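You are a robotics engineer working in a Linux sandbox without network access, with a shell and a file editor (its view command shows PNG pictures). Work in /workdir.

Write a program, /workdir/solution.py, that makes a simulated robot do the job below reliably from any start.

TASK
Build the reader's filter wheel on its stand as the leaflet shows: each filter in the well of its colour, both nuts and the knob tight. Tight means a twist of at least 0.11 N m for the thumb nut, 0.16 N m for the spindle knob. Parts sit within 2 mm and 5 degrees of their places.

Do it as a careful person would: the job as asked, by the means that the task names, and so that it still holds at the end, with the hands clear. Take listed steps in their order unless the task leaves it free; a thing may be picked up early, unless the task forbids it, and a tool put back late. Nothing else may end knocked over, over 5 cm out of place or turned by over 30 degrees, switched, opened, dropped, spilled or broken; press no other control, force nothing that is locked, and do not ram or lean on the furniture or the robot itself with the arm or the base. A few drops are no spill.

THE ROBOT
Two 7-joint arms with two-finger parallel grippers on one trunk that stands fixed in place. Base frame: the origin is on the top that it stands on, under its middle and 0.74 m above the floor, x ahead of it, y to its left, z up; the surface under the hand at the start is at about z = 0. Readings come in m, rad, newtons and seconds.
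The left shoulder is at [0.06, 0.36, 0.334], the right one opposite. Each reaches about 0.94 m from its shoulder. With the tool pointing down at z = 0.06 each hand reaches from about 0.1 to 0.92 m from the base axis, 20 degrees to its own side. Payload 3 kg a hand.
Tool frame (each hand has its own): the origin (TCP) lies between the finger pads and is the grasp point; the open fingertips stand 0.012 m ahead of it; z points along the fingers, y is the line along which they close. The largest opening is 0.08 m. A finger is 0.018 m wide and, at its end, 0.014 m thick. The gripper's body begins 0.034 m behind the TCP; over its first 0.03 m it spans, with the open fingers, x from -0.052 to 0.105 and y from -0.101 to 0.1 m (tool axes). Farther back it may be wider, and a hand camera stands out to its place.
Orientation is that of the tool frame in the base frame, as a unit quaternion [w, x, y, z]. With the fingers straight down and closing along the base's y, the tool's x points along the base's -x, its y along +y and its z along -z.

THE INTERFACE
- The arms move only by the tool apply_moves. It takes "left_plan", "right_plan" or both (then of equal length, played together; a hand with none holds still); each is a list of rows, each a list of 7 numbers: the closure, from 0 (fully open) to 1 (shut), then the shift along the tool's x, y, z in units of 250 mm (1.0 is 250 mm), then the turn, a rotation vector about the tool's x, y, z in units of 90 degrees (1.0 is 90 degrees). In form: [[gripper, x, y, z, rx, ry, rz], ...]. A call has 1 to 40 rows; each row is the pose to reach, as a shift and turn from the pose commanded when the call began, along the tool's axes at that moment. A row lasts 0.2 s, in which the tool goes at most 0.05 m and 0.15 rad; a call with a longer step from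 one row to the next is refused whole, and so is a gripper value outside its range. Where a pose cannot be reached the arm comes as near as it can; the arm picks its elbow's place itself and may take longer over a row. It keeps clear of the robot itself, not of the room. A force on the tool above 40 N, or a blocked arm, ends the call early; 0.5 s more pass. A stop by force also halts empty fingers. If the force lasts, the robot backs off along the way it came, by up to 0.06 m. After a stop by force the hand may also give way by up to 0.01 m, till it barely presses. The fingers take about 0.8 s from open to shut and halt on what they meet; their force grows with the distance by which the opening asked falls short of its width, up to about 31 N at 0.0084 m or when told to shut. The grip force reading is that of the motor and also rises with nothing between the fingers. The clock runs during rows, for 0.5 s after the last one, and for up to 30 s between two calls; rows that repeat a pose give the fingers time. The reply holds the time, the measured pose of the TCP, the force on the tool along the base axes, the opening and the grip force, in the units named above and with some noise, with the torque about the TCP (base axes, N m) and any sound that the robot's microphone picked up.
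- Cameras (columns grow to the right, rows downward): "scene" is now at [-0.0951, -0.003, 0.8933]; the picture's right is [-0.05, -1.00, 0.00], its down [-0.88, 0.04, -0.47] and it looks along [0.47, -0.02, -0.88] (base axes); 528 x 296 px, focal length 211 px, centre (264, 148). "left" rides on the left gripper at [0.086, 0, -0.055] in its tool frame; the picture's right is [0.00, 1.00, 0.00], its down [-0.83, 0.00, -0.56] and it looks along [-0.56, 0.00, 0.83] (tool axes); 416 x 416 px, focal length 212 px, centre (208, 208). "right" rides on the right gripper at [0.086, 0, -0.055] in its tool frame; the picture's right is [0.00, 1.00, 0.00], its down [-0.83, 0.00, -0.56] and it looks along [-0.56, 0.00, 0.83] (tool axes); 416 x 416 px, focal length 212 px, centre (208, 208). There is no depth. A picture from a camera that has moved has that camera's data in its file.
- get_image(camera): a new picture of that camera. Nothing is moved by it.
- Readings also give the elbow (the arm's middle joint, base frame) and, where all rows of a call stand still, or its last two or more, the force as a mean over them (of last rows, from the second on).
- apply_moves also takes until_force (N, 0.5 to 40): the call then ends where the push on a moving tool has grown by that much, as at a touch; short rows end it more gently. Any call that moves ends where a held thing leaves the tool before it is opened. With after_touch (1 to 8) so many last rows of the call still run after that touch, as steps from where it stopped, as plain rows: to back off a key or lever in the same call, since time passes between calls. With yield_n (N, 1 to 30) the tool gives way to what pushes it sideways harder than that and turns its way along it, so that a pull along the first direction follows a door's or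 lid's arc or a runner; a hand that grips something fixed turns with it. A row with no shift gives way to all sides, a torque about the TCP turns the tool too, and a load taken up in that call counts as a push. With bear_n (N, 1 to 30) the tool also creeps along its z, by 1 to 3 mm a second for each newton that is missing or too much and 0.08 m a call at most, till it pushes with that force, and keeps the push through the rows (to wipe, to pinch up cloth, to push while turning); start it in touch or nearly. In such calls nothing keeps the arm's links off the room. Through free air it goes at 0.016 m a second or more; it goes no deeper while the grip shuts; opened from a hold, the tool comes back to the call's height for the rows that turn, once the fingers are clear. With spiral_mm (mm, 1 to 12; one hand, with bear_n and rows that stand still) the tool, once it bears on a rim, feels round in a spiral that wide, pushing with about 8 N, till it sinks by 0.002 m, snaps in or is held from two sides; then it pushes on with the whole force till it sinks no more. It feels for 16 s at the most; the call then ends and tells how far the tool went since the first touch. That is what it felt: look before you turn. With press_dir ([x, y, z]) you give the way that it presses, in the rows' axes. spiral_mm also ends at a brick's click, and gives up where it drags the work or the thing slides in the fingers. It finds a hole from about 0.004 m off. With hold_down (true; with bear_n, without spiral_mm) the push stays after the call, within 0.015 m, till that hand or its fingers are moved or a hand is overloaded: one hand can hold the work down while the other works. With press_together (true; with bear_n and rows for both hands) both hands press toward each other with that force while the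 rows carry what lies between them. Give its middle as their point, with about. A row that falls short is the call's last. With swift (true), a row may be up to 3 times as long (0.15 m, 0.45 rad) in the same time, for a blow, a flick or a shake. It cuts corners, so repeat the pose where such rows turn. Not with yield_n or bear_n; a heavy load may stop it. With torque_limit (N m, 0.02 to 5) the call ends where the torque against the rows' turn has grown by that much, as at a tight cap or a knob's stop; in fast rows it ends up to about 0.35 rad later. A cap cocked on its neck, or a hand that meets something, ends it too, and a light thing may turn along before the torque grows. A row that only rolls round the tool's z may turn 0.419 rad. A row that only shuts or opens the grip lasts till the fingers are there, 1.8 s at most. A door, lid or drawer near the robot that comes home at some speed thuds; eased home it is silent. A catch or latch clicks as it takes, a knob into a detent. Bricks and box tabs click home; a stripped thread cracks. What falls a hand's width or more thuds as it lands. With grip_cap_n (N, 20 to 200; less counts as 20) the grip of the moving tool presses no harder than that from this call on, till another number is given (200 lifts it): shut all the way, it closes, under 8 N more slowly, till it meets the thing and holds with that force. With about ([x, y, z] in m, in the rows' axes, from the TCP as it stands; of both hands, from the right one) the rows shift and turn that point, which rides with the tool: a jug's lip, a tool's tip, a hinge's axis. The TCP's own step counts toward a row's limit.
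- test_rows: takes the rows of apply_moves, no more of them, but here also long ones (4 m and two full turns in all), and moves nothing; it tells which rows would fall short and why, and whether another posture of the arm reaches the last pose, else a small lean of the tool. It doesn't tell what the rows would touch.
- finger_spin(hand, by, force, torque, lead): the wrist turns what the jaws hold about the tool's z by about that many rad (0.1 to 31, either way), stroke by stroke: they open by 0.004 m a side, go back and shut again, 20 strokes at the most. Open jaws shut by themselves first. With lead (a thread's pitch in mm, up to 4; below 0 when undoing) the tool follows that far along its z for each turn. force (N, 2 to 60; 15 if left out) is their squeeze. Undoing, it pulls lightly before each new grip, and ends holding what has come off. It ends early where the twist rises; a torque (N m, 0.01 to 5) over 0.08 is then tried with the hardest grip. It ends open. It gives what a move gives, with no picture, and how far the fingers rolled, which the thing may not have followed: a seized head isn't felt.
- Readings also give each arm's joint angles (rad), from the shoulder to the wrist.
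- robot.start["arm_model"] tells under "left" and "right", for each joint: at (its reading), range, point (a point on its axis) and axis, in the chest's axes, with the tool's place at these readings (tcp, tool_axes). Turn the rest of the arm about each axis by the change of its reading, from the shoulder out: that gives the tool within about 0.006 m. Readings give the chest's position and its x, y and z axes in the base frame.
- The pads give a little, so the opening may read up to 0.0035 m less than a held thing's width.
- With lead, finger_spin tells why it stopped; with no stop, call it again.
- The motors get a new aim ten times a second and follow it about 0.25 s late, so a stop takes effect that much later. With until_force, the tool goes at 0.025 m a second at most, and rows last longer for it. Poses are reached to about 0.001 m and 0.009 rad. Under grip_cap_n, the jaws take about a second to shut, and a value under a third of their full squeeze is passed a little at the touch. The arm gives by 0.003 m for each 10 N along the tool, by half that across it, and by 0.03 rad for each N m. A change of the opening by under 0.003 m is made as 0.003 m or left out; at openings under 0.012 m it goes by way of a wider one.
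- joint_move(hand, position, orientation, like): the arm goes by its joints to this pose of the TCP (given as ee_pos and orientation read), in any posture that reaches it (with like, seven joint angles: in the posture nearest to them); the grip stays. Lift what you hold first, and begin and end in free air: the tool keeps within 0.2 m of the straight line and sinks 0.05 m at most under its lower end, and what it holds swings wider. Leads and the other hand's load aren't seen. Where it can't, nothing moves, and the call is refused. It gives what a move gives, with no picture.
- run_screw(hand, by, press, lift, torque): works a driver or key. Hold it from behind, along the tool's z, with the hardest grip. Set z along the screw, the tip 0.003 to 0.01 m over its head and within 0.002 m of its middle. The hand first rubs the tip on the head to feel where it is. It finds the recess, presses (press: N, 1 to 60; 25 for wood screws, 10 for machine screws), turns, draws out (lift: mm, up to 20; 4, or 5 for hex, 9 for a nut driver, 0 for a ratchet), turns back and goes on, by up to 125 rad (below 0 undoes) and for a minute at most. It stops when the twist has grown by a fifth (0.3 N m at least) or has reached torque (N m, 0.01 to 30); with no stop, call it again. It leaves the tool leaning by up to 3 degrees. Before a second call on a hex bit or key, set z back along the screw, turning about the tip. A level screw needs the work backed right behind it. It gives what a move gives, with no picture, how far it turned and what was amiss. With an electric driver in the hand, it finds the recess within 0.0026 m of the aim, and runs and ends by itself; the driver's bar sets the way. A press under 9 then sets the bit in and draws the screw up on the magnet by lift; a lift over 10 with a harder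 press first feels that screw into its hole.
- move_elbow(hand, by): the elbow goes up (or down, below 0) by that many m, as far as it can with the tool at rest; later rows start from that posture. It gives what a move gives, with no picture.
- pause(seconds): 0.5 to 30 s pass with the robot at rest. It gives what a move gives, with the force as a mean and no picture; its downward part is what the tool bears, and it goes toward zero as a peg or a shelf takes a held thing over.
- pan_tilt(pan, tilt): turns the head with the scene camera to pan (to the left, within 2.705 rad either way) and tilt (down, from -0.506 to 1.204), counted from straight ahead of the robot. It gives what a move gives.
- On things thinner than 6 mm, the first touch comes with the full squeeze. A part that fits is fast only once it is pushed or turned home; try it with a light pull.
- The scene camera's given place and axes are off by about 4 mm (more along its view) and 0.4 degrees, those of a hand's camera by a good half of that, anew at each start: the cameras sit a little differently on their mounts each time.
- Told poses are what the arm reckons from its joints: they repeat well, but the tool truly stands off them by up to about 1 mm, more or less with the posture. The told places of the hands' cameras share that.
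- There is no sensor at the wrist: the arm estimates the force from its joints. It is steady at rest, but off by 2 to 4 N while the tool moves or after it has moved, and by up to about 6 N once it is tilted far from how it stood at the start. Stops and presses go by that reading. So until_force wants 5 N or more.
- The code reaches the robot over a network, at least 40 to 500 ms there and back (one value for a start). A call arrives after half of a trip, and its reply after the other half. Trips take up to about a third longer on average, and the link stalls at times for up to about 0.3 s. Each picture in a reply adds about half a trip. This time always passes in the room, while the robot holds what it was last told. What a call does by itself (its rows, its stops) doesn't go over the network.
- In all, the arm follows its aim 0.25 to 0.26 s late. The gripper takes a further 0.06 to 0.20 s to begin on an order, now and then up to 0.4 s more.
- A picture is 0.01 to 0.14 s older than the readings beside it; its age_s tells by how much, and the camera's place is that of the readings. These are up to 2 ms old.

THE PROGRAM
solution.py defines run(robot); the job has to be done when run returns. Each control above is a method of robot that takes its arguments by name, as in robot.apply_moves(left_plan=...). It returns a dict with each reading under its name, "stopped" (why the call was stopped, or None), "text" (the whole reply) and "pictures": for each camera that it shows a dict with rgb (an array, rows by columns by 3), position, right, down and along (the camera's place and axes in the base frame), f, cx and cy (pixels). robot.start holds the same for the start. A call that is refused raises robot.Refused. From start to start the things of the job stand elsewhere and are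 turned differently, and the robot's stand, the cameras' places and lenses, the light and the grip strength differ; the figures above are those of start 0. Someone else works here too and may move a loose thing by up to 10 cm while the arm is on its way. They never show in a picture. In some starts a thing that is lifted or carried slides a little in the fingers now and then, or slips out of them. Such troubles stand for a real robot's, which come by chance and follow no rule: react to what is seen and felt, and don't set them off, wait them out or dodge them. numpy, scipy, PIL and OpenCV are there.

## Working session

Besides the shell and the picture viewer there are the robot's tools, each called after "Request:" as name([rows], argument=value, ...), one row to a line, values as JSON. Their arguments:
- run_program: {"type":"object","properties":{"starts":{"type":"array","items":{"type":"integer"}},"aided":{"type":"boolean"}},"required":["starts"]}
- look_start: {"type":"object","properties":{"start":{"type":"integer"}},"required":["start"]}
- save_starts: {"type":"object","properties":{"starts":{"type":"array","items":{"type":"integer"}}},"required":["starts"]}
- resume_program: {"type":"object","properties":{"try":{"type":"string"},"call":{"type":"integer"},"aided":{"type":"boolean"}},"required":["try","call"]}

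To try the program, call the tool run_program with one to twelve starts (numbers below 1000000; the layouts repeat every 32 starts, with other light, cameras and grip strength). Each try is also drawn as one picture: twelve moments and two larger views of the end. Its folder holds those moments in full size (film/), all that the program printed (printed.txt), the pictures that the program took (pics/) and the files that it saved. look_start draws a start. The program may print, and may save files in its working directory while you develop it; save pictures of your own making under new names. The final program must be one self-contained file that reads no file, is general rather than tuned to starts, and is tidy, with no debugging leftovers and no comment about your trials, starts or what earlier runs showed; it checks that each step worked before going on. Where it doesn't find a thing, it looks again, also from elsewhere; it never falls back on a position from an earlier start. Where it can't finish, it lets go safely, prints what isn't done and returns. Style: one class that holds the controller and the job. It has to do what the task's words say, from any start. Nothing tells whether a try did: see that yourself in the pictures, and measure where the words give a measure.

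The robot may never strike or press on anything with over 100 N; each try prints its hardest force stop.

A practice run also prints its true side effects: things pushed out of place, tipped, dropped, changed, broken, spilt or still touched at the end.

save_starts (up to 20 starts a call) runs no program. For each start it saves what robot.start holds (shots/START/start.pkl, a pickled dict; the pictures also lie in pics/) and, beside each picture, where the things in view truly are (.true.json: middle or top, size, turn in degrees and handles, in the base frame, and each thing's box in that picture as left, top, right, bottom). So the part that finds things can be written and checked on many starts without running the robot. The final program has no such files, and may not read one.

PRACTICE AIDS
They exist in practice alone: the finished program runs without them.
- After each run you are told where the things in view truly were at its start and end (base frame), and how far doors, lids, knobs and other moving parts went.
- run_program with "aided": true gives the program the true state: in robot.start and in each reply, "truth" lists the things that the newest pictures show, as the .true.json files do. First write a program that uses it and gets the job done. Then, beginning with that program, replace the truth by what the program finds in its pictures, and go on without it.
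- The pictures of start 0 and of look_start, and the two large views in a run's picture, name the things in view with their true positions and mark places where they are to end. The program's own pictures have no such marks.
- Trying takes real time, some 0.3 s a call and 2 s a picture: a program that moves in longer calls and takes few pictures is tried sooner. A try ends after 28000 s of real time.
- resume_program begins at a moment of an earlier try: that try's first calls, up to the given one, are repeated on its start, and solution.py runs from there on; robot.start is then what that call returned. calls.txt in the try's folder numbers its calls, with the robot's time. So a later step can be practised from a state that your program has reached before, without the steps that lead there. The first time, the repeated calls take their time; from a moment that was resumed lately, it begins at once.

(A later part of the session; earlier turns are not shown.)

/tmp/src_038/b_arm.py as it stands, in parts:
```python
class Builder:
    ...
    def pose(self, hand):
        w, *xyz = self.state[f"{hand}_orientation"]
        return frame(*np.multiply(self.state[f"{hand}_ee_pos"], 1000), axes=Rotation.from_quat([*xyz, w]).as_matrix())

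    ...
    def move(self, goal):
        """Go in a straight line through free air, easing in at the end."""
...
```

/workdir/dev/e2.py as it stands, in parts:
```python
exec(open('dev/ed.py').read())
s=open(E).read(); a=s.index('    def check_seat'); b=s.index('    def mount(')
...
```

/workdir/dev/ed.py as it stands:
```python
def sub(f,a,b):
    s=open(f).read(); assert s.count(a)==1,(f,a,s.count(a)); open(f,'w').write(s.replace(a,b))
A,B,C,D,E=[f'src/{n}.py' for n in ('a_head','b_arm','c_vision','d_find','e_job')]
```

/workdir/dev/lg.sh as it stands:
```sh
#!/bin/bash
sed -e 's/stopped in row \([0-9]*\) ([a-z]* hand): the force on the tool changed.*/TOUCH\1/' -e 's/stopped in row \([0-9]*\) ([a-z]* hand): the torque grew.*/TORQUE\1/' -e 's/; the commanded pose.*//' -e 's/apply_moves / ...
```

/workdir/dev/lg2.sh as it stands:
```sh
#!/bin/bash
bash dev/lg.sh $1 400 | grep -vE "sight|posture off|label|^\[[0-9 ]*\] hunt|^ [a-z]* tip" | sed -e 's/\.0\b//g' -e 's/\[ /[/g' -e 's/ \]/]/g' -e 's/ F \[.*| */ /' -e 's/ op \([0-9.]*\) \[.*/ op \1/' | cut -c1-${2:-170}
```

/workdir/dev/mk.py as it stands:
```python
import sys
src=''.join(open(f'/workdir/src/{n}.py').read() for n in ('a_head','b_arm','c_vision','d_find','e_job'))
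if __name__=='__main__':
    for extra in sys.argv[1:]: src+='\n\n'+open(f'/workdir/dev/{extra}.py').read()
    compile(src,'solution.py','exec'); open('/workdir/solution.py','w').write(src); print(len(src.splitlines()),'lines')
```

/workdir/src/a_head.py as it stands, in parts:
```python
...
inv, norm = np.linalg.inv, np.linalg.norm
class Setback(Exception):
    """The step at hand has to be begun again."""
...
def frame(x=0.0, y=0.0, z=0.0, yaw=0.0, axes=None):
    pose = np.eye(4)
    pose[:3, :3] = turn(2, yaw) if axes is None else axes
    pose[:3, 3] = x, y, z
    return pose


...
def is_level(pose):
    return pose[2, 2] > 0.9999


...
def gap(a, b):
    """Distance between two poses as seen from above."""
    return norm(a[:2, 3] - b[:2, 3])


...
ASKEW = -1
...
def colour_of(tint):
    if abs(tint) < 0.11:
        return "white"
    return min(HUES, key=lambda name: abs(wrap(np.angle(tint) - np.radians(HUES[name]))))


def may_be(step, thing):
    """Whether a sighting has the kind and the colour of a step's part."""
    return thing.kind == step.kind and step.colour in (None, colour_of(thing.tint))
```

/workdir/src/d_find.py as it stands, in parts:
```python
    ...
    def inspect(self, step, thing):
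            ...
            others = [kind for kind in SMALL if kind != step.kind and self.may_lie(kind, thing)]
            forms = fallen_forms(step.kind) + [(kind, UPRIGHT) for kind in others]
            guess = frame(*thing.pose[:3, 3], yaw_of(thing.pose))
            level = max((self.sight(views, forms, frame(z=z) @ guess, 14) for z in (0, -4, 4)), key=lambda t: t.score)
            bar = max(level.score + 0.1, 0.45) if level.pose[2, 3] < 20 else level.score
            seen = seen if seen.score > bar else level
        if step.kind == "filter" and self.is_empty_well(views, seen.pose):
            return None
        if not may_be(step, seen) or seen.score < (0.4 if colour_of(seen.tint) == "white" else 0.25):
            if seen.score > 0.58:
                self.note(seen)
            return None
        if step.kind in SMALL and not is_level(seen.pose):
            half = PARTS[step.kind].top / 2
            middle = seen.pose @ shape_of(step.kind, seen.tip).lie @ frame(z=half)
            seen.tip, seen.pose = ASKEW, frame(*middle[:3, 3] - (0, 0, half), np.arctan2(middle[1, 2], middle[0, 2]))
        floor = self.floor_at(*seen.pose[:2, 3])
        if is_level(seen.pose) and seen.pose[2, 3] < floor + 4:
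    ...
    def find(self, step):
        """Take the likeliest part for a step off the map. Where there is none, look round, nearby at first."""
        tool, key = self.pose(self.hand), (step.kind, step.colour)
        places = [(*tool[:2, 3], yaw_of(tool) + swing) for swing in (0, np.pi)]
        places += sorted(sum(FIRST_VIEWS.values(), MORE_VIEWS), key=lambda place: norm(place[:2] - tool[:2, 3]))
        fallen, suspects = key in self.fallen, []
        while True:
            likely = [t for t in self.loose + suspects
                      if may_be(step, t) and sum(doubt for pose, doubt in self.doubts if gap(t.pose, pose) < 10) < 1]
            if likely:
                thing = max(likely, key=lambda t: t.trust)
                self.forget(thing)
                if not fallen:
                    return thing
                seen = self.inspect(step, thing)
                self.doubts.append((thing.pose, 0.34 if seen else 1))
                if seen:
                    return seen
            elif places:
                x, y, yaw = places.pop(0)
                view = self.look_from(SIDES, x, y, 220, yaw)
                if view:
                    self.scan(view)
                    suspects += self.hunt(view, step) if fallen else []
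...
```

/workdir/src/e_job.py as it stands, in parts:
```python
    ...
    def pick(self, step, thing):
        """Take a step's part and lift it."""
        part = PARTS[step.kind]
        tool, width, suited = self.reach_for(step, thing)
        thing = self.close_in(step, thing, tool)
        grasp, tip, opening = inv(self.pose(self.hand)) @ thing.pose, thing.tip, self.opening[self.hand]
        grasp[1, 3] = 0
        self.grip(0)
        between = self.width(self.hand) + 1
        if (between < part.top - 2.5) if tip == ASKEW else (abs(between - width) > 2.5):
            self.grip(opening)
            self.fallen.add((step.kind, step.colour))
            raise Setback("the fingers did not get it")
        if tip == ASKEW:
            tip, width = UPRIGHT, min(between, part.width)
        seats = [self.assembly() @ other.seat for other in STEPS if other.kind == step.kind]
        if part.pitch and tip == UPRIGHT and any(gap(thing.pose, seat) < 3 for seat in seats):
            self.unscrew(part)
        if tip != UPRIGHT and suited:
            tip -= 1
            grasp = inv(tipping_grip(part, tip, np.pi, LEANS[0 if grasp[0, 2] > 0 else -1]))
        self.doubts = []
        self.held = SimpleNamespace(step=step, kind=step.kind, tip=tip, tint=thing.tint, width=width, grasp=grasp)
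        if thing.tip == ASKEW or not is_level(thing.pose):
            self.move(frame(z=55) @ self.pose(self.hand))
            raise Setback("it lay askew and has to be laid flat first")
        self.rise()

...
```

Request:
run_program(starts=[20,13,5,26], aided=true)

```text
start 20: the program ran to its end; ended at 1163 s after 579 calls; force stops 0; side effects: none; picture: runs/039_start20/film.png
truly, at the start (base frame, m): filter wheel middle [0.202, 0.167, 0.017], turned -172.0 degrees; optical filter middle [0.459, -0.045, 0.007], turned -61.0 degrees; optical filter middle [0.607, -0.297, 0.007], turned -114.0 degrees; optical filter middle [0.454, 0.032, 0.007], turned -71.0 degrees; optical filter middle [0.555, -0.307, 0.007], turned 149.0 degrees; optical filter middle [0.469, -0.364, 0.007], turned 168.0 degrees; optical filter middle [0.485, 0.127, 0.007], turned 27.0 degrees; retaining plate middle [0.24, 0.396, 0.008], turned -22.0 degrees; drive pulley middle [0.48, -0.168, 0.007], turned 96.0 degrees; spindle knob middle [0.47, -0.464, 0.01], turned 79.0 degrees; leaflet middle [0.634, -0.005, 0.133], turned -90.0 degrees
truly, at the end (base frame, m): filter wheel middle [0.33, -0.005, 0.045], turned -91.0 degrees; optical filter middle [0.282, 0.015, 0.038], turned -54.0 degrees; optical filter middle [0.111, -0.19, 0.007], turned 60.0 degrees; optical filter middle [0.607, -0.297, 0.007], turned -114.0 degrees; optical filter middle [0.378, 0.013, 0.038], turned -65.0 degrees; optical filter middle [0.555, -0.307, 0.007], turned 149.0 degrees; optical filter middle [0.349, -0.054, 0.038], turned 168.0 degrees; optical filter middle [0.469, -0.364, 0.007], turned 168.0 degrees; retaining plate middle [0.33, -0.006, 0.053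], turned -91.0 degrees; drive pulley middle [0.33, -0.005, 0.069], turned 135.0 degrees; thumb nut middle [0.331, 0.058, 0.055], turned -58.0 degrees; thumb nut middle [0.328, -0.068, 0.055], turned 25.0 degrees; spindle knob middle [0.33, -0.005, 0.086], turned 35.0 degrees; filter holder middle [0.305, -0.23, 0.004], turned -90.0 degrees
The filter wheel is built.

start 13: the program ran to its end; ended at 1536 s after 667 calls; force stops 0; side effects: none; picture: runs/039_start13/film.png
truly, at the start (base frame, m): filter wheel middle [0.315, 0.145, 0.017], turned -90.0 degrees; optical filter middle [0.499, -0.198, 0.007], turned -42.0 degrees; optical filter middle [0.437, 0.041, 0.007], turned -57.0 degrees; optical filter middle [0.448, -0.238, 0.007], turned -59.0 degrees; optical filter middle [0.401, -0.31, 0.007], turned 123.0 degrees; optical filter middle [0.515, -0.303, 0.007], turned 172.0 degrees; optical filter middle [0.496, -0.026, 0.007], turned -14.0 degrees; retaining plate middle [0.378, 0.369, 0.008], turned 141.0 degrees; thumb nut middle [0.385, -0.21, 0.007], turned 127.0 degrees; thumb nut middle [0.453, -0.107, 0.007], turned -20.0 degrees; spindle knob middle [0.463, -0.338, 0.01], turned 79.0 degrees; leaflet middle [0.634, -0.055, 0.133], turned -90.0 degrees; filter holder middle [0.305, -0.28, 0.004], turned -90.0 degrees
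truly, at the end (base frame, m): filter wheel middle [0.33, -0.055, 0.045], turned -91.0 degrees; optical filter middle [0.485, -0.224, 0.007], turned 2.0 degrees; optical filter middle [0.515, -0.303, 0.007], turned 172.0 degrees; optical filter middle [0.349, -0.104, 0.038], turned -20.0 degrees; retaining plate middle [0.33, -0.055, 0.053], turned 89.0 degrees; drive pulley middle [0.33, -0.055, 0.069], turned 13.0 degrees; thumb nut middle [0.329, -0.118, 0.055], turned -19.0 degrees; spindle knob middle [0.33, -0.055, 0.086], turned 79.0 degrees; filter holder middle [0.305, -0.28, 0.004], turned -90.0 degrees
The filter wheel is built.

start 5: the program ran to its end; ended at 1166 s after 597 calls; force stops 0; side effects: none; picture: runs/039_start5/film.png
truly, at the start (base frame, m): filter wheel middle [0.315, 0.283, 0.017], turned 165.0 degrees; optical filter middle [0.407, -0.162, 0.007], turned 109.0 degrees; optical filter middle [0.431, -0.287, 0.007], turned -60.0 degrees; optical filter middle [0.102, -0.131, 0.007], turned 153.0 degrees; optical filter middle [0.356, 0.162, 0.007], turned 156.0 degrees; optical filter middle [0.016, -0.122, 0.007], turned 4.0 degrees; optical filter middle [0.105, -0.234, 0.007], turned 134.0 degrees; optical filter middle [0.292, -0.251, 0.007], turned 166.0 degrees; optical filter middle [0.369, 0.033, 0.007], turned 117.0 degrees; retaining plate middle [0.223, 0.555, 0.008], turned 8.0 degrees; drive pulley middle [0.365, -0.235, 0.007], turned -80.0 degrees; thumb nut middle [0.368, -0.068, 0.007], turned 43.0 degrees; spindle knob middle [0.347, -0.118, 0.01], turned -17.0 degrees; leaflet middle [0.534, 0.095, 0.133], turned -90.0 degrees
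truly, at the end (base frame, m): filter wheel middle [0.23, 0.095, 0.045], turned -89.0 degrees; optical filter middle [0.182, 0.114, 0.038], turned 117.0 degrees; optical filter middle [0.431, -0.287, 0.007], turned -60.0 degrees; optical filter middle [0.102, -0.131, 0.007], turned 153.0 degrees; optical filter middle [0.277, 0.116, 0.038], turned -166.0 degrees; optical filter middle [0.016, -0.122, 0.007], turned 4.0 degrees; optical filter middle [0.292, -0.251, 0.007], turned 166.0 degrees; optical filter middle [0.369, 0.033, 0.007], turned 117.0 degrees; retaining plate middle [0.23, 0.095, 0.053], turned -89.0 degrees; drive pulley middle [0.23, 0.095, 0.069], turned -71.0 degrees; thumb nut middle [0.229, 0.158, 0.055], turned 175.0 degrees; thumb nut middle [0.231, 0.032, 0.055], turned 34.0 degrees; spindle knob middle [0.23, 0.095, 0.086], turned 66.0 degrees; leaflet middle [0.534, 0.095, 0.133], turned -90.0 degrees
The filter wheel is built.

start 26: the program ran to its end; ended at 1587 s after 740 calls; force stops 1, the hardest at 42 N; side effects: none; picture: runs/039_start26/film.png
truly, at the start (base frame, m): filter wheel middle [0.412, 0.212, 0.017], turned 43.0 degrees; optical filter middle [0.507, -0.229, 0.007], turned 47.0 degrees; retaining plate middle [0.318, 0.463, 0.008], turned 170.0 degrees; drive pulley middle [0.384, -0.436, 0.007], turned 4.0 degrees; thumb nut middle [0.493, -0.064, 0.007], turned 28.0 degrees; leaflet middle [0.634, 0.045, 0.133], turned -90.0 degrees; filter holder middle [0.305, -0.18, 0.004], turned -88.0 degrees
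truly, at the end (base frame, m): filter wheel middle [0.33, 0.045, 0.045], turned -90.0 degrees; optical filter middle [0.282, 0.064, 0.038], turned 129.0 degrees; optical filter middle [0.376, -0.278, 0.007], turned -173.0 degrees; optical filter middle [0.081, -0.052, 0.007], turned -14.0 degrees; optical filter middle [0.378, 0.064, 0.038], turned -66.0 degrees; optical filter middle [0.183, 0.07, 0.007], turned -143.0 degrees; optical filter middle [0.35, -0.003, 0.038], turned -83.0 degrees; optical filter middle [0.19, 0.001, 0.007], turned -140.0 degrees; optical filter middle [0.391, -0.104, 0.007], turned 106.0 degrees; retaining plate middle [0.33, 0.044, 0.053], turned -90.0 degrees; drive pulley middle [0.33, 0.045, 0.069], turned -178.0 degrees; thumb nut middle [0.33, -0.018, 0.055], turned -80.0 degrees; thumb nut middle [0.33, 0.108, 0.055], turned 82.0 degrees; spindle knob middle [0.33, 0.045, 0.086], turned -13.0 degrees; filter holder middle [0.305, -0.18, 0.004], turned -88.0 degrees
The filter wheel is built.
```

```bash
cd /workdir; for s in 20 13 5 26; do echo "=== $s"; bash dev/lg2.sh 039_start$s 170 | awk '/DROPPED/{p=1} p' | grep -E "DROPPED|trying again|Stopped|built|-> [a-z]|force|reach" | grep -v "dropped on purpose" | sed 's/ TRUE.*//' | cut -c1-130; done
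```

```text
=== 20
[237 474] DROPPED drive pulley [3.1 -3.1] [('pulley', [330, -5, 69], 0)]
[255 494] -> pulley tip0 white [329.4 -4.9 62.5] yaw 161 slant 0 score 0.70
[257 501] reach right [329.43 -4.89 76.95] yaw -2.43 lean 0.00 tip 0 True w 43 op 47.5
[275 520] reach right [470.26 -463.94 17.] yaw -3.14 lean -0.00 tip 0 True w 32 op 46
[288 534] DROPPED spindle knob [-3.2 0.9] [('knob', [291, 11, 58], 180)]
[313 587] -> knob tip2 white [291.2 10.1 48.] yaw 35 slant 0 score 0.46
[316 602] reach left [291.22 10.07 64.45] yaw -0.17 lean -0.55 tip 2 True w 32 op 36.5
spindle knob: it has to be taken again with an upright hand; trying again.
[348 656] -> knob tip1 white [303.1 207.8 0.] yaw -119 slant 0 score 0.48
[350 672] reach right [300.42 202.96 16.5] yaw 1.06 lean -0.55 tip 1 True w 32 op 46
spindle knob: it has to be taken again with an upright hand; trying again.
[381 716] -> knob tip0 white [269.2 180. 0.] yaw -180 slant 0 score 0.54
[383 730] reach right [269.23 179.99 17.] yaw -2.35 lean -0.00 tip 0 True w 32 op 46
[396 743] DROPPED spindle knob [8.2 -2.2] [('knob', [374, -15, 58], 180)]
[421 786] -> knob tip2 yellow [373.4 -15.7 48.8] yaw 43 slant 0 score 0.53
[423 800] reach left [373.45 -15.75 65.32] yaw 2.85 lean -0.55 tip 2 True w 32 op 36.5
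spindle knob: it has to be taken again with an upright hand; trying again.
[504 968] -> knob tip1 orange [393.5 -208. 0.] yaw -97 slant 0 score 0.57
[507 985] reach right [392.8 -213.41 16.5] yaw -1.70 lean 0.95 tip 1 True w 32 op 46
spindle knob: it has to be taken again with an upright hand; trying again.
[538 1039] -> knob tip0 white [390.5 -419.1 0.] yaw -90 slant 0 score 0.70
[540 1053] reach right [390.49 -419.08 17.] yaw -2.10 lean -0.00 tip 0 True w 32 op 46
[569 1145] finger_spin {'hand': 'right', 'by': 8, 'force': 30, 'lead': 0.01, 'torque': 0.208} [329.7 -5.1 91.] the twist at the wr
[570 1157] finger_spin {'hand': 'right', 'by': 8, 'force': 30, 'lead': 0.01, 'torque': 0.208} [329.6 -5. 90.8] the twist at the wr
The filter wheel is built.
=== 13
[236 540] DROPPED drive pulley [-2.1 3.5] [('pulley', [330, -55, 69], 0)]
[272 620] -> pulley tip0 white [331.3 -55.8 63.5] yaw 130 slant 0 score 0.46
[274 633] reach right [331.3 -55.79 77.98] yaw -0.35 lean 0.00 tip 0 True w 43 op 47.5
[292 661] reach right [462.89 -338.25 17.] yaw -0.26 lean 0.00 tip 0 True w 32 op 46
[305 679] DROPPED spindle knob [3.1 0.6] [('knob', [378, -41, 58], 180)]
[327 714] -> knob tip2 yellow [378.1 -41.1 48.1] yaw 76 slant 0 score 0.51
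[329 726] reach right [378.15 -41.14 64.6] yaw -2.35 lean -0.55 tip 2 True w 32 op 36.5
spindle knob: it has to be taken again with an upright hand; trying again.
[361 802] -> knob tip1 yellow [420.8 -299.8 0.] yaw 89 slant 0 score 0.52
[364 817] reach left [420.82 -294.31 16.5] yaw -1.58 lean -0.55 tip 1 True w 32 op 46
spindle knob: it slipped out of the fingers; trying again.
[392 873] -> knob tip0 white [427. -282.8 0.] yaw -0 slant 0 score 0.61
[394 889] reach right [427.05 -282.78 17.] yaw 1.05 lean 0.00 tip 0 True w 32 op 46
[407 908] DROPPED spindle knob [-6.4 -4.6] [('knob', [300, -88, 58], 180)]
[431 953] -> knob tip2 yellow [299.2 -88.6 47.6] yaw 3 slant 0 score 0.46
[434 975] reach left [299.24 -88.59 64.14] yaw 1.37 lean -0.55 tip 2 True w 32 op 36.5
spindle knob: it has to be taken again with an upright hand; trying again.
[466 1046] -> knob tip1 white [421. -362. 0.] yaw -90 slant 0 score 0.55
[469 1064] reach right [421. -367.49 16.5] yaw 1.57 lean -0.55 tip 1 True w 32 op 46
spindle knob: it has to be taken again with an upright hand; trying again.
[500 1121] -> knob tip0 white [420.1 -449.3 0.] yaw -90 slant 0 score 0.63
[502 1137] reach right [420.06 -449.34 17.] yaw 1.31 lean 0.00 tip 0 True w 32 op 46
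spindle knob: it slipped out of the fingers; trying again.
[533 1195] -> knob tip0 blue [486. -224.3 0.] yaw -0 slant 0 score 0.30
[536 1213] reach right [485.96 -224.26 17.] yaw 0.52 lean -0.00 tip 0 True w 32 op 46
spindle knob: from nearby it is another part; trying again.
[587 1326] -> knob tip-1 white [242. -309. 0.] yaw -171 slant 0 score 0.49
[590 1342] reach right [244.96 -309.32 17.5] yaw -0.10 lean 0.80 tip -1 False w 37.21558813185679 op 51.21558813185679
spindle knob: it lay askew and has to be laid flat first; trying again.
[622 1400] -> knob tip0 white [424.9 -308.1 0.] yaw 120 slant 0 score 0.60
[624 1412] reach right [424.86 -308.14 17.] yaw -1.04 lean -0.00 tip 0 True w 32 op 46
[655 1517] finger_spin {'hand': 'right', 'by': 8, 'force': 30, 'lead': 1, 'torque': 0.208} [330.5 -54.7 92.9] the twist at the wri
[656 1530] finger_spin {'hand': 'right', 'by': 8, 'force': 30, 'lead': 1, 'torque': 0.208} [330.5 -54.7 92.8] the twist at the wri
The filter wheel is built.
=== 5
[286 557] DROPPED drive pulley [-3.8 -2.9] [('pulley', [181, 60, 55], 180)]
[308 583] -> pulley tip0 white [180.9 61.4 48.4] yaw -156 slant 0 score 0.70
[310 592] reach right [180.87 61.43 62.9] yaw -1.94 lean -0.00 tip 0 False w 43 op 47.5
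[328 612] reach right [346.87 -118.17 17.] yaw -2.62 lean 0.00 tip 0 True w 32 op 46
[341 626] DROPPED spindle knob [1.8 -2.7] [('knob', [277, 42, 58], 180)]
[366 665] -> knob tip2 white [277. 42.3 48.2] yaw -106 slant 0 score 0.50
[368 680] reach left [276.97 42.25 64.73] yaw 2.34 lean -0.55 tip 2 True w 32 op 36.5
spindle knob: it has to be taken again with an upright hand; trying again.
[404 746] -> knob tip1 white [325.7 302.1 0.] yaw -122 slant 0 score 0.54
[408 765] reach right [322.77 297.46 16.5] yaw 1.01 lean -0.55 tip 1 True w 32 op 46
spindle knob: it has to be taken again with an upright hand; trying again.
[440 812] -> knob tip0 white [270.9 300.3 0.] yaw 120 slant 0 score 0.47
[442 825] reach right [270.91 300.26 17.] yaw -1.57 lean 0.00 tip 0 True w 32 op 46
[455 838] DROPPED spindle knob [5.7 -6.3] [('knob', [266, 63, 58], 180)]
[480 889] -> knob tip2 yellow [265.8 62.9 48.1] yaw 54 slant 0 score 0.45
[483 906] reach left [265.84 62.88 64.64] yaw 1.99 lean -0.55 tip 2 True w 32 op 36.5
spindle knob: it has to be taken again with an upright hand; trying again.
[518 971] -> knob tip1 yellow [328. 300.3 0.] yaw -121 slant 0 score 0.49
[522 992] reach right [325.12 295.6 16.5] yaw 1.02 lean -0.55 tip 1 True w 32 op 46
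spindle knob: it has to be taken again with an upright hand; trying again.
[554 1037] -> knob tip0 white [270.5 300.3 0.] yaw 120 slant 0 score 0.43
[557 1053] reach right [270.48 300.26 17.] yaw -3.14 lean 0.00 tip 0 True w 32 op 46
[588 1147] finger_spin {'hand': 'right', 'by': 8, 'force': 30, 'lead': 1, 'torque': 0.208} [229.9 95.8 92.7] the twist at the wris
[589 1159] finger_spin {'hand': 'right', 'by': 8, 'force': 30, 'lead': 1, 'torque': 0.208} [229.9 95.5 92.6] the twist at the wris
The filter wheel is built.
=== 26
[352 741] DROPPED drive pulley [4.2 1.8] [('pulley', [385, 55, 55], 180)]
[374 771] -> pulley tip0 white [384.7 54.8 48.8] yaw 135 slant 0 score 0.81
[376 780] reach right [384.72 54.76 63.3] yaw -2.10 lean 0.00 tip 0 True w 43 op 47.5
[394 803] reach right [383. -325.72 17.] yaw 2.09 lean -0.00 tip 0 True w 32 op 46
[407 822] DROPPED spindle knob [-2.8 1.1] [('knob', [287, 62, 58], 180)]
[429 861] -> knob tip2 white [189.5 0.4 0.] yaw -0 slant 0 score 0.40
[432 882] reach left [189.5 0.45 16.5] yaw 1.57 lean -0.55 tip 2 True w 32 op 46
spindle knob: the fingers did not get it; trying again.
[461 936] -> knob tip2 yellow [287.4 62.2 48.2] yaw -145 slant 0 score 0.49
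[464 955] reach right [287.36 62.19 64.75] yaw 2.71 lean -0.55 tip 2 True w 32 op 36.5
spindle knob: it has to be taken again with an upright hand; trying again.
[497 1022] -> knob tip1 white [389.5 270. 0.] yaw 90 slant 0 score 0.51
[499 1035] reach left [389.53 275.52 16.5] yaw -1.57 lean -0.55 tip 1 True w 32 op 46
spindle knob: it has to be taken again with an upright hand; trying again.
[529 1093] -> knob tip0 white [392.1 329.4 0.] yaw 120 slant 0 score 0.53
[531 1105] reach left [392.06 329.38 17.] yaw -2.88 lean 0.00 tip 0 True w 32 op 46
[544 1124] DROPPED spindle knob [-2.6 -8.8] [('knob', [322, 6, 58], 180)]
[569 1170] -> knob tip2 yellow [322.7 5.8 47.7] yaw 171 slant 0 score 0.44
[572 1189] reach left [322.68 5.79 64.24] yaw -1.46 lean 0.95 tip 2 True w 32 op 36.5
[576 1196] {} [324.2 -4.1 77.6] stopped in row 3 (left hand): the force on the tool passed its limit at 42 N (the readings are fro
spindle knob: stopped in row 3 (left hand): the force on the tool passed its limit at 42 N (the readings are from after the stop)
[629 1299] -> knob tip2 white [422.8 -203.9 0.] yaw 0 slant 0 score 0.75
[632 1319] reach right [422.76 -203.91 16.5] yaw -2.36 lean -0.55 tip 2 True w 32 op 46
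spindle knob: it has to be taken again with an upright hand; trying again.
[666 1379] -> knob tip1 white [419.9 -180.4 0.] yaw 88 slant 0 score 0.40
[669 1398] reach right [420.08 -174.86 16.5] yaw -1.60 lean -0.55 tip 1 True w 32 op 46
spindle knob: it has to be taken again with an upright hand; trying again.
[702 1460] -> knob tip0 white [421.6 -180.4 0.] yaw 120 slant 0 score 0.64
[704 1474] reach left [421.61 -180.37 17.] yaw 0.53 lean -0.00 tip 0 True w 32 op 46
[733 1568] finger_spin {'hand': 'left', 'by': 8, 'force': 30, 'lead': 1, 'torque': 0.208} [330.1 44.6 93.] the twist at the wrist 
[734 1580] finger_spin {'hand': 'left', 'by': 8, 'force': 30, 'lead': 1, 'torque': 0.208} [330.2 44.6 92.9] the twist at the wrist
The filter wheel is built.
```

```bash
cd /workdir; bash dev/lg2.sh 039_start20 170 | awk '/^\[423 /{p=1} /^\[507 /{p=0} p' | cut -c1-170; bash dev/lg2.sh 039_start13 170 | awk '/^\[502 /{p=1} /^\[624 /{p=0} p' | cut -c1-170;  bash dev/lg2.sh 039_start13 170 | awk '/^\[236 /{p=1} /^\[274 /{p=0} p' | cut -c1-170
```

```text
[423 800] reach left [373.45 -15.75 65.32] yaw 2.85 lean -0.55 tip 2 True w 32 op 36.5
[425 804] {uf} [374.1 -15.4 66.1] 
spindle knob: it has to be taken again with an upright hand; trying again.
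[432 823] {uf} [419.9 -204.6 17.3] 
[434 826] == spindle knob
[434 826] inspect knob tip1 yellow [420. -210.2 0.] yaw -90 slant 0 score 9.00 TRUE []
[456 860] -> None
[458 876] inspect knob tip1 white [406.1 -22. 8.] yaw -1 slant 0 score 0.58 TRUE []
[480 916] -> None
[483 933] inspect knob tip1 white [393.9 -211.7 0.] yaw 86 slant 0 score 0.87 TRUE [('knob', [394, -208, 16], -8, 90)]
[504 968] -> knob tip1 orange [393.5 -208. 0.] yaw -97 slant 0 score 0.57 TRUE [('knob', [394, -208, 16], -8, 90)]
[502 1137] reach right [420.06 -449.34 17.] yaw 1.31 lean 0.00 tip 0 True w 32 op 46
[506 1143] {uf} [420.3 -448.9 17.6] 
[510 1150] joint_move {'hand': 'right', 'position': [0.3308416165090947, -0.05475157124588053, 0.12], 'orientation': [-0.0006152100437127724, 0.005783407524387884, 0.9999
spindle knob: it slipped out of the fingers; trying again.
[510 1150] == spindle knob
[512 1152] inspect knob tip2 white [483.8 -225.1 0.] yaw 0 slant 0 score 0.54 TRUE [('filter', [485, -224, 7], 2, 0)]
[533 1195] -> knob tip0 blue [486. -224.3 0.] yaw -0 slant 0 score 0.30 TRUE [('filter', [485, -224, 7], 2, 0)]
[536 1213] reach right [485.96 -224.26 17.] yaw 0.52 lean -0.00 tip 0 True w 32 op 46
spindle knob: from nearby it is another part; trying again.
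[537 1213] == spindle knob
[541 1226] inspect knob tip2 white [517.2 -301.3 -0.] yaw 0 slant 0 score 0.44 TRUE [('filter', [515, -303, 7], 172, 0)]
[564 1276] -> None
[564 1276] inspect knob tip1 white [239.5 -310.2 0.] yaw 16 slant 0 score 0.56 TRUE []
[566 1290] REFUSED joint_move [0.53 0.08 0.03 2.26 0.06 0.82 0.56] [array([0.24, -0.31, 0.13]), array([0.97, 0.73, 0.41, 1.6 , -0.35, 0.89, 1.01])] it found no way there;
[566 1290] REFUSED joint_move [0.53 0.08 0.03 2.26 0.06 0.82 0.56] [array([0.24, -0.31, 0.13]), array([0.97, 0.73, 0.41, 1.6 , -0.35, 0.89, 1.01])] it found no way there;
[576 1309] REFUSED joint_move [0.65 0.9 0.84 1.57 -0.75 1.02 -3.5] [array([0.24, -0.31, 0.13]), array([0.97, 0.73, 0.41, 1.6 , -0.35, 0.89, -2.13])] it found no way there
[576 1309] REFUSED joint_move [0.65 0.9 0.84 1.57 -0.75 1.02 -3.5] [array([0.24, -0.31, 0.13]), array([0.97, 0.73, 0.41, 1.6 , -0.35, 0.89, -1.13])] it found no way there
[576 1309] REFUSED joint_move [0.65 0.9 0.84 1.57 -0.75 1.02 -3.5] [array([0.24, -0.31, 0.13]), array([0.97, 0.73, 0.41, 1.6 , -0.35, 0.89, -1.63])] it found no way there
[587 1326] -> knob tip-1 white [242. -309. 0.] yaw -171 slant 0 score 0.49 TRUE [('knob', [244, -309, 12], -11, 26)]
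[590 1342] reach right [244.96 -309.32 17.5] yaw -0.10 lean 0.80 tip -1 False w 37.21558813185679 op 51.21558813185679
[592 1346] {uf} [244.5 -308.8 16.5] 
spindle knob: it lay askew and has to be laid flat first; trying again.
[599 1359] {uf} [421.1 -302.3 16.7] 
[601 1362] == spindle knob
[601 1362] inspect knob tip0 white [420.5 -299.9 0.] yaw 120 slant 0 score 9.00 TRUE [('knob', [424, -308, 10], -78, 0)]
[622 1400] -> knob tip0 white [424.9 -308.1 0.] yaw 120 slant 0 score 0.60 TRUE [('knob', [424, -308, 10], -78, 0)]
[236 540] DROPPED drive pulley [-2.1 3.5] [('pulley', [330, -55, 69], 0)]
drive pulley: dropped on purpose; trying again.
[236 540] == drive pulley
[239 548] inspect pulley tip0 white [336.6 -58.3 77.] yaw 142 slant 9 score 0.77 TRUE [('wheel', [330, -55, 45], -91, 0), ('plate', [330, -55, 53], 89, 0), ('pulley', [33
[253 582] -> None
[256 593] inspect pulley tip0 white [327.4 -53.9 68.8] yaw 130 slant 0 score 0.72 TRUE [('wheel', [330, -55, 45], -91, 0), ('plate', [330, -55, 53], 89, 0), ('pulley', [3
[272 620] -> pulley tip0 white [331.3 -55.8 63.5] yaw 130 slant 0 score 0.46 TRUE [('wheel', [330, -55, 45], -91, 0), ('plate', [330, -55, 53], 89, 0), ('pulley', [330, -
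```

```bash
cd /workdir; cat > /tmp/e.py <<'EOF'
exec(open('dev/ed.py').read())
sub(E,'''        if thing.tip == ASKEW or not is_level(thing.pose):
            self.move(frame(z=55) @ self.pose(self.hand))
            raise Setback("it lay askew and has to be laid flat first")
''','''        askew = thing.tip == ASKEW or not is_level(thing.pose)
        if askew or thing.pose[2, 3] > 20:
            self.move(frame(z=55) @ self.pose(self.hand))
        if askew:
            raise Setback("it lay askew and has to be laid flat first")
''')
sub(D,'''        if not may_be(step, seen) or seen.score < (0.4 if colour_of(seen.tint) == "white" else 0.25):
''','''        # Neither a telling colour nor having been put there by the robot: then the shape has to be all the clearer.
        if not may_be(step, seen) or seen.score < (0.4 if colour_of(seen.tint) == "white" and thing.trust < 1 else 0.25):
''')
sub(D,'''            likely = [t for t in self.loose + suspects
                      if may_be(step, t) and sum(doubt for pose, doubt in self.doubts if gap(t.pose, pose) < 10) < 1]
''','''            likely = [t for t in self.loose + suspects if may_be(step, t)
                      and sum(doubt for place, doubt in self.doubts if norm(t.pose[:3, 3] - place) < 10) < 1]
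''')
sub(D,'''self.doubts.append((thing.pose, 0.34''','''self.doubts.append((thing.pose[:3, 3], 0.34''')
EOF
python3 /tmp/e.py; awk 'length>120' src/*.py; grep -n "doubts\|trust" src/*.py
```

```text
        if not may_be(step, seen) or seen.score < (0.4 if colour_of(seen.tint) == "white" and thing.trust < 1 else 0.25):
src/b_arm.py:21:        self.doubts = []        # the places where such a part was looked for, each with the doubt that it is there
src/d_find.py:81:        return SimpleNamespace(kind=kind, tip=tip, pose=pose, tint=tint, score=score, trust=score - distance / 1000)
src/d_find.py:119:        best = max(rivals, key=lambda t: t.trust + 0.4 * (t.kind in DISCS))
src/d_find.py:178:                and all(rival.trust < thing.trust for rival in self.rivals(thing) if self.may_lie(rival.kind, thing))]
src/d_find.py:218:        if not may_be(step, seen) or seen.score < (0.4 if colour_of(seen.tint) == "white" and thing.trust < 1 else 0.25):
src/d_find.py:305:                      and sum(doubt for place, doubt in self.doubts if norm(t.pose[:3, 3] - place) < 10) < 1]
src/d_find.py:307:                thing = max(likely, key=lambda t: t.trust)
src/d_find.py:312:                self.doubts.append((thing.pose[:3, 3], 0.34 if seen else 1))
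src/d_find.py:324:                    thing.trust, thing.tint = -1, 0j
src/d_find.py:325:                self.doubts = []
src/e_job.py:115:        self.doubts = []
src/e_job.py:137:        return SimpleNamespace(kind=held.kind, tip=held.tip, pose=pose, tint=held.tint, trust=1)
```

```bash
cd /workdir; cat > /tmp/e.py <<'EOF'
exec(open('dev/ed.py').read())
sub(D,'''        # Neither a telling colour nor having been put there by the robot: then the shape has to be all the clearer.
        if not may_be(step, seen) or seen.score < (0.4 if colour_of(seen.tint) == "white" and thing.trust < 1 else 0.25):
''','''        # A fainter outline will do where the colour tells, or where the part has just been put down.
        least = 0.25 if colour_of(seen.tint) != "white" or thing.trust == 1 else 0.4
        if not may_be(step, seen) or seen.score < least:
''')
EOF
python3 /tmp/e.py; awk 'length>120' src/*.py; python3 dev/mk.py; python3 -m pyflakes solution.py 2>&1 | head; diff /tmp/final_035.py solution.py; md5sum solution.py; cp solution.py /tmp/final_040.py; rm -rf /tmp/src_040; cp -r src /tmp/src_040
```

```text
1442 lines
python3.13: No module named pyflakes
236a237
> BRASS = ("orange", "yellow")
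265a267,268
> # A small part that is propped up leans toward x. Its pose is that of an upright one with the same middle.
> ASKEW = -1
887a891,895
>     def may_lie(self, kind, thing):
>         """Whether a part of this kind can be where a thing was seen; upside down, the knob looks much like a nut."""
>         return any(step not in self.done or gap(self.assembly() @ step.seat, thing.pose) < 20
>                    for step in STEPS if step.kind == kind)
> 
892c900
<         seats = [self.assembly() @ done.seat for done in self.done if done.kind == step.kind]
---
>         seats = [self.assembly() @ done.seat for done in self.done if done.kind in SMALL and done.seat[2, 3] > deck - 6]
898c906
<         colours = ("orange", "yellow") if step.kind == "nut" else (step.colour or "white",)
---
>         colours = {"nut": BRASS, "knob": (*BRASS, "white")}.get(step.kind, (step.colour or "white",))
899a908,909
>         if step.kind == "pulley":   # it may also hang on the spindle's tip
>             things.append(self.sight_askew([view], step.kind, self.assembly() @ frame(z=72)))
904c914
<                 and all(rival.trust < thing.trust for rival in self.rivals(thing))]
---
>                 and all(rival.trust < thing.trust for rival in self.rivals(thing) if self.may_lie(rival.kind, thing))]
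935c945,946
<             forms = fallen_forms(step.kind) + [(kind, UPRIGHT) for kind in SMALL if kind != step.kind]
---
>             others = [kind for kind in SMALL if kind != step.kind and self.may_lie(kind, thing)]
>             forms = fallen_forms(step.kind) + [(kind, UPRIGHT) for kind in others]
938c949,950
<             seen = seen if seen.score > max(level.score + 0.1, 0.45) else level
---
>             bar = max(level.score + 0.1, 0.45) if level.pose[2, 3] < 20 else level.score
>             seen = seen if seen.score > bar else level
941c953,955
<         if not may_be(step, seen) or seen.score < (0.4 if colour_of(seen.tint) == "white" else 0.25):
---
>         # A fainter outline will do where the colour tells, or where the part has just been put down.
>         least = 0.25 if colour_of(seen.tint) != "white" or thing.trust == 1 else 0.4
>         if not may_be(step, seen) or seen.score < least:
944a959,962
>         if step.kind in SMALL and not is_level(seen.pose):
>             half = PARTS[step.kind].top / 2
>             middle = seen.pose @ shape_of(step.kind, seen.tip).lie @ frame(z=half)
>             seen.tip, seen.pose = ASKEW, frame(*middle[:3, 3] - (0, 0, half), np.arctan2(middle[1, 2], middle[0, 2]))
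1023,1024c1041,1042
<             likely = [t for t in self.loose + suspects
<                       if may_be(step, t) and sum(doubt for pose, doubt in self.doubts if gap(t.pose, pose) < 10) < 1]
---
>             likely = [t for t in self.loose + suspects if may_be(step, t)
>                       and sum(doubt for place, doubt in self.doubts if norm(t.pose[:3, 3] - place) < 10) < 1]
1031c1049
<                 self.doubts.append((thing.pose, 0.5 if seen else 1))
---
>                 self.doubts.append((thing.pose[:3, 3], 0.34 if seen else 1))
1053a1072,1073
>         if tip == ASKEW:
>             return {}
1074a1095,1096
>         elif thing.tip == ASKEW:
>             holds = [(YAWS[abs(np.sin(YAWS)) < limit], np.hypot(part.width, part.top)) for limit in (0.3, 0.75, 2)]
1145c1167,1168
<         if abs(self.width(self.hand) - width + 1) > 2.5:
---
>         between = self.width(self.hand) + 1
>         if (between < part.top - 2.5) if tip == ASKEW else (abs(between - width) > 2.5):
1148a1172,1173
>         if tip == ASKEW:
>             tip, width = UPRIGHT, min(between, part.width)
1157c1182,1183
<         if not is_level(thing.pose):
---
>         askew = thing.tip == ASKEW or not is_level(thing.pose)
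>         if askew or thing.pose[2, 3] > 20:
1158a1185
>         if askew:
39f62252492de2d711be5bb1060680e6  solution.py
```

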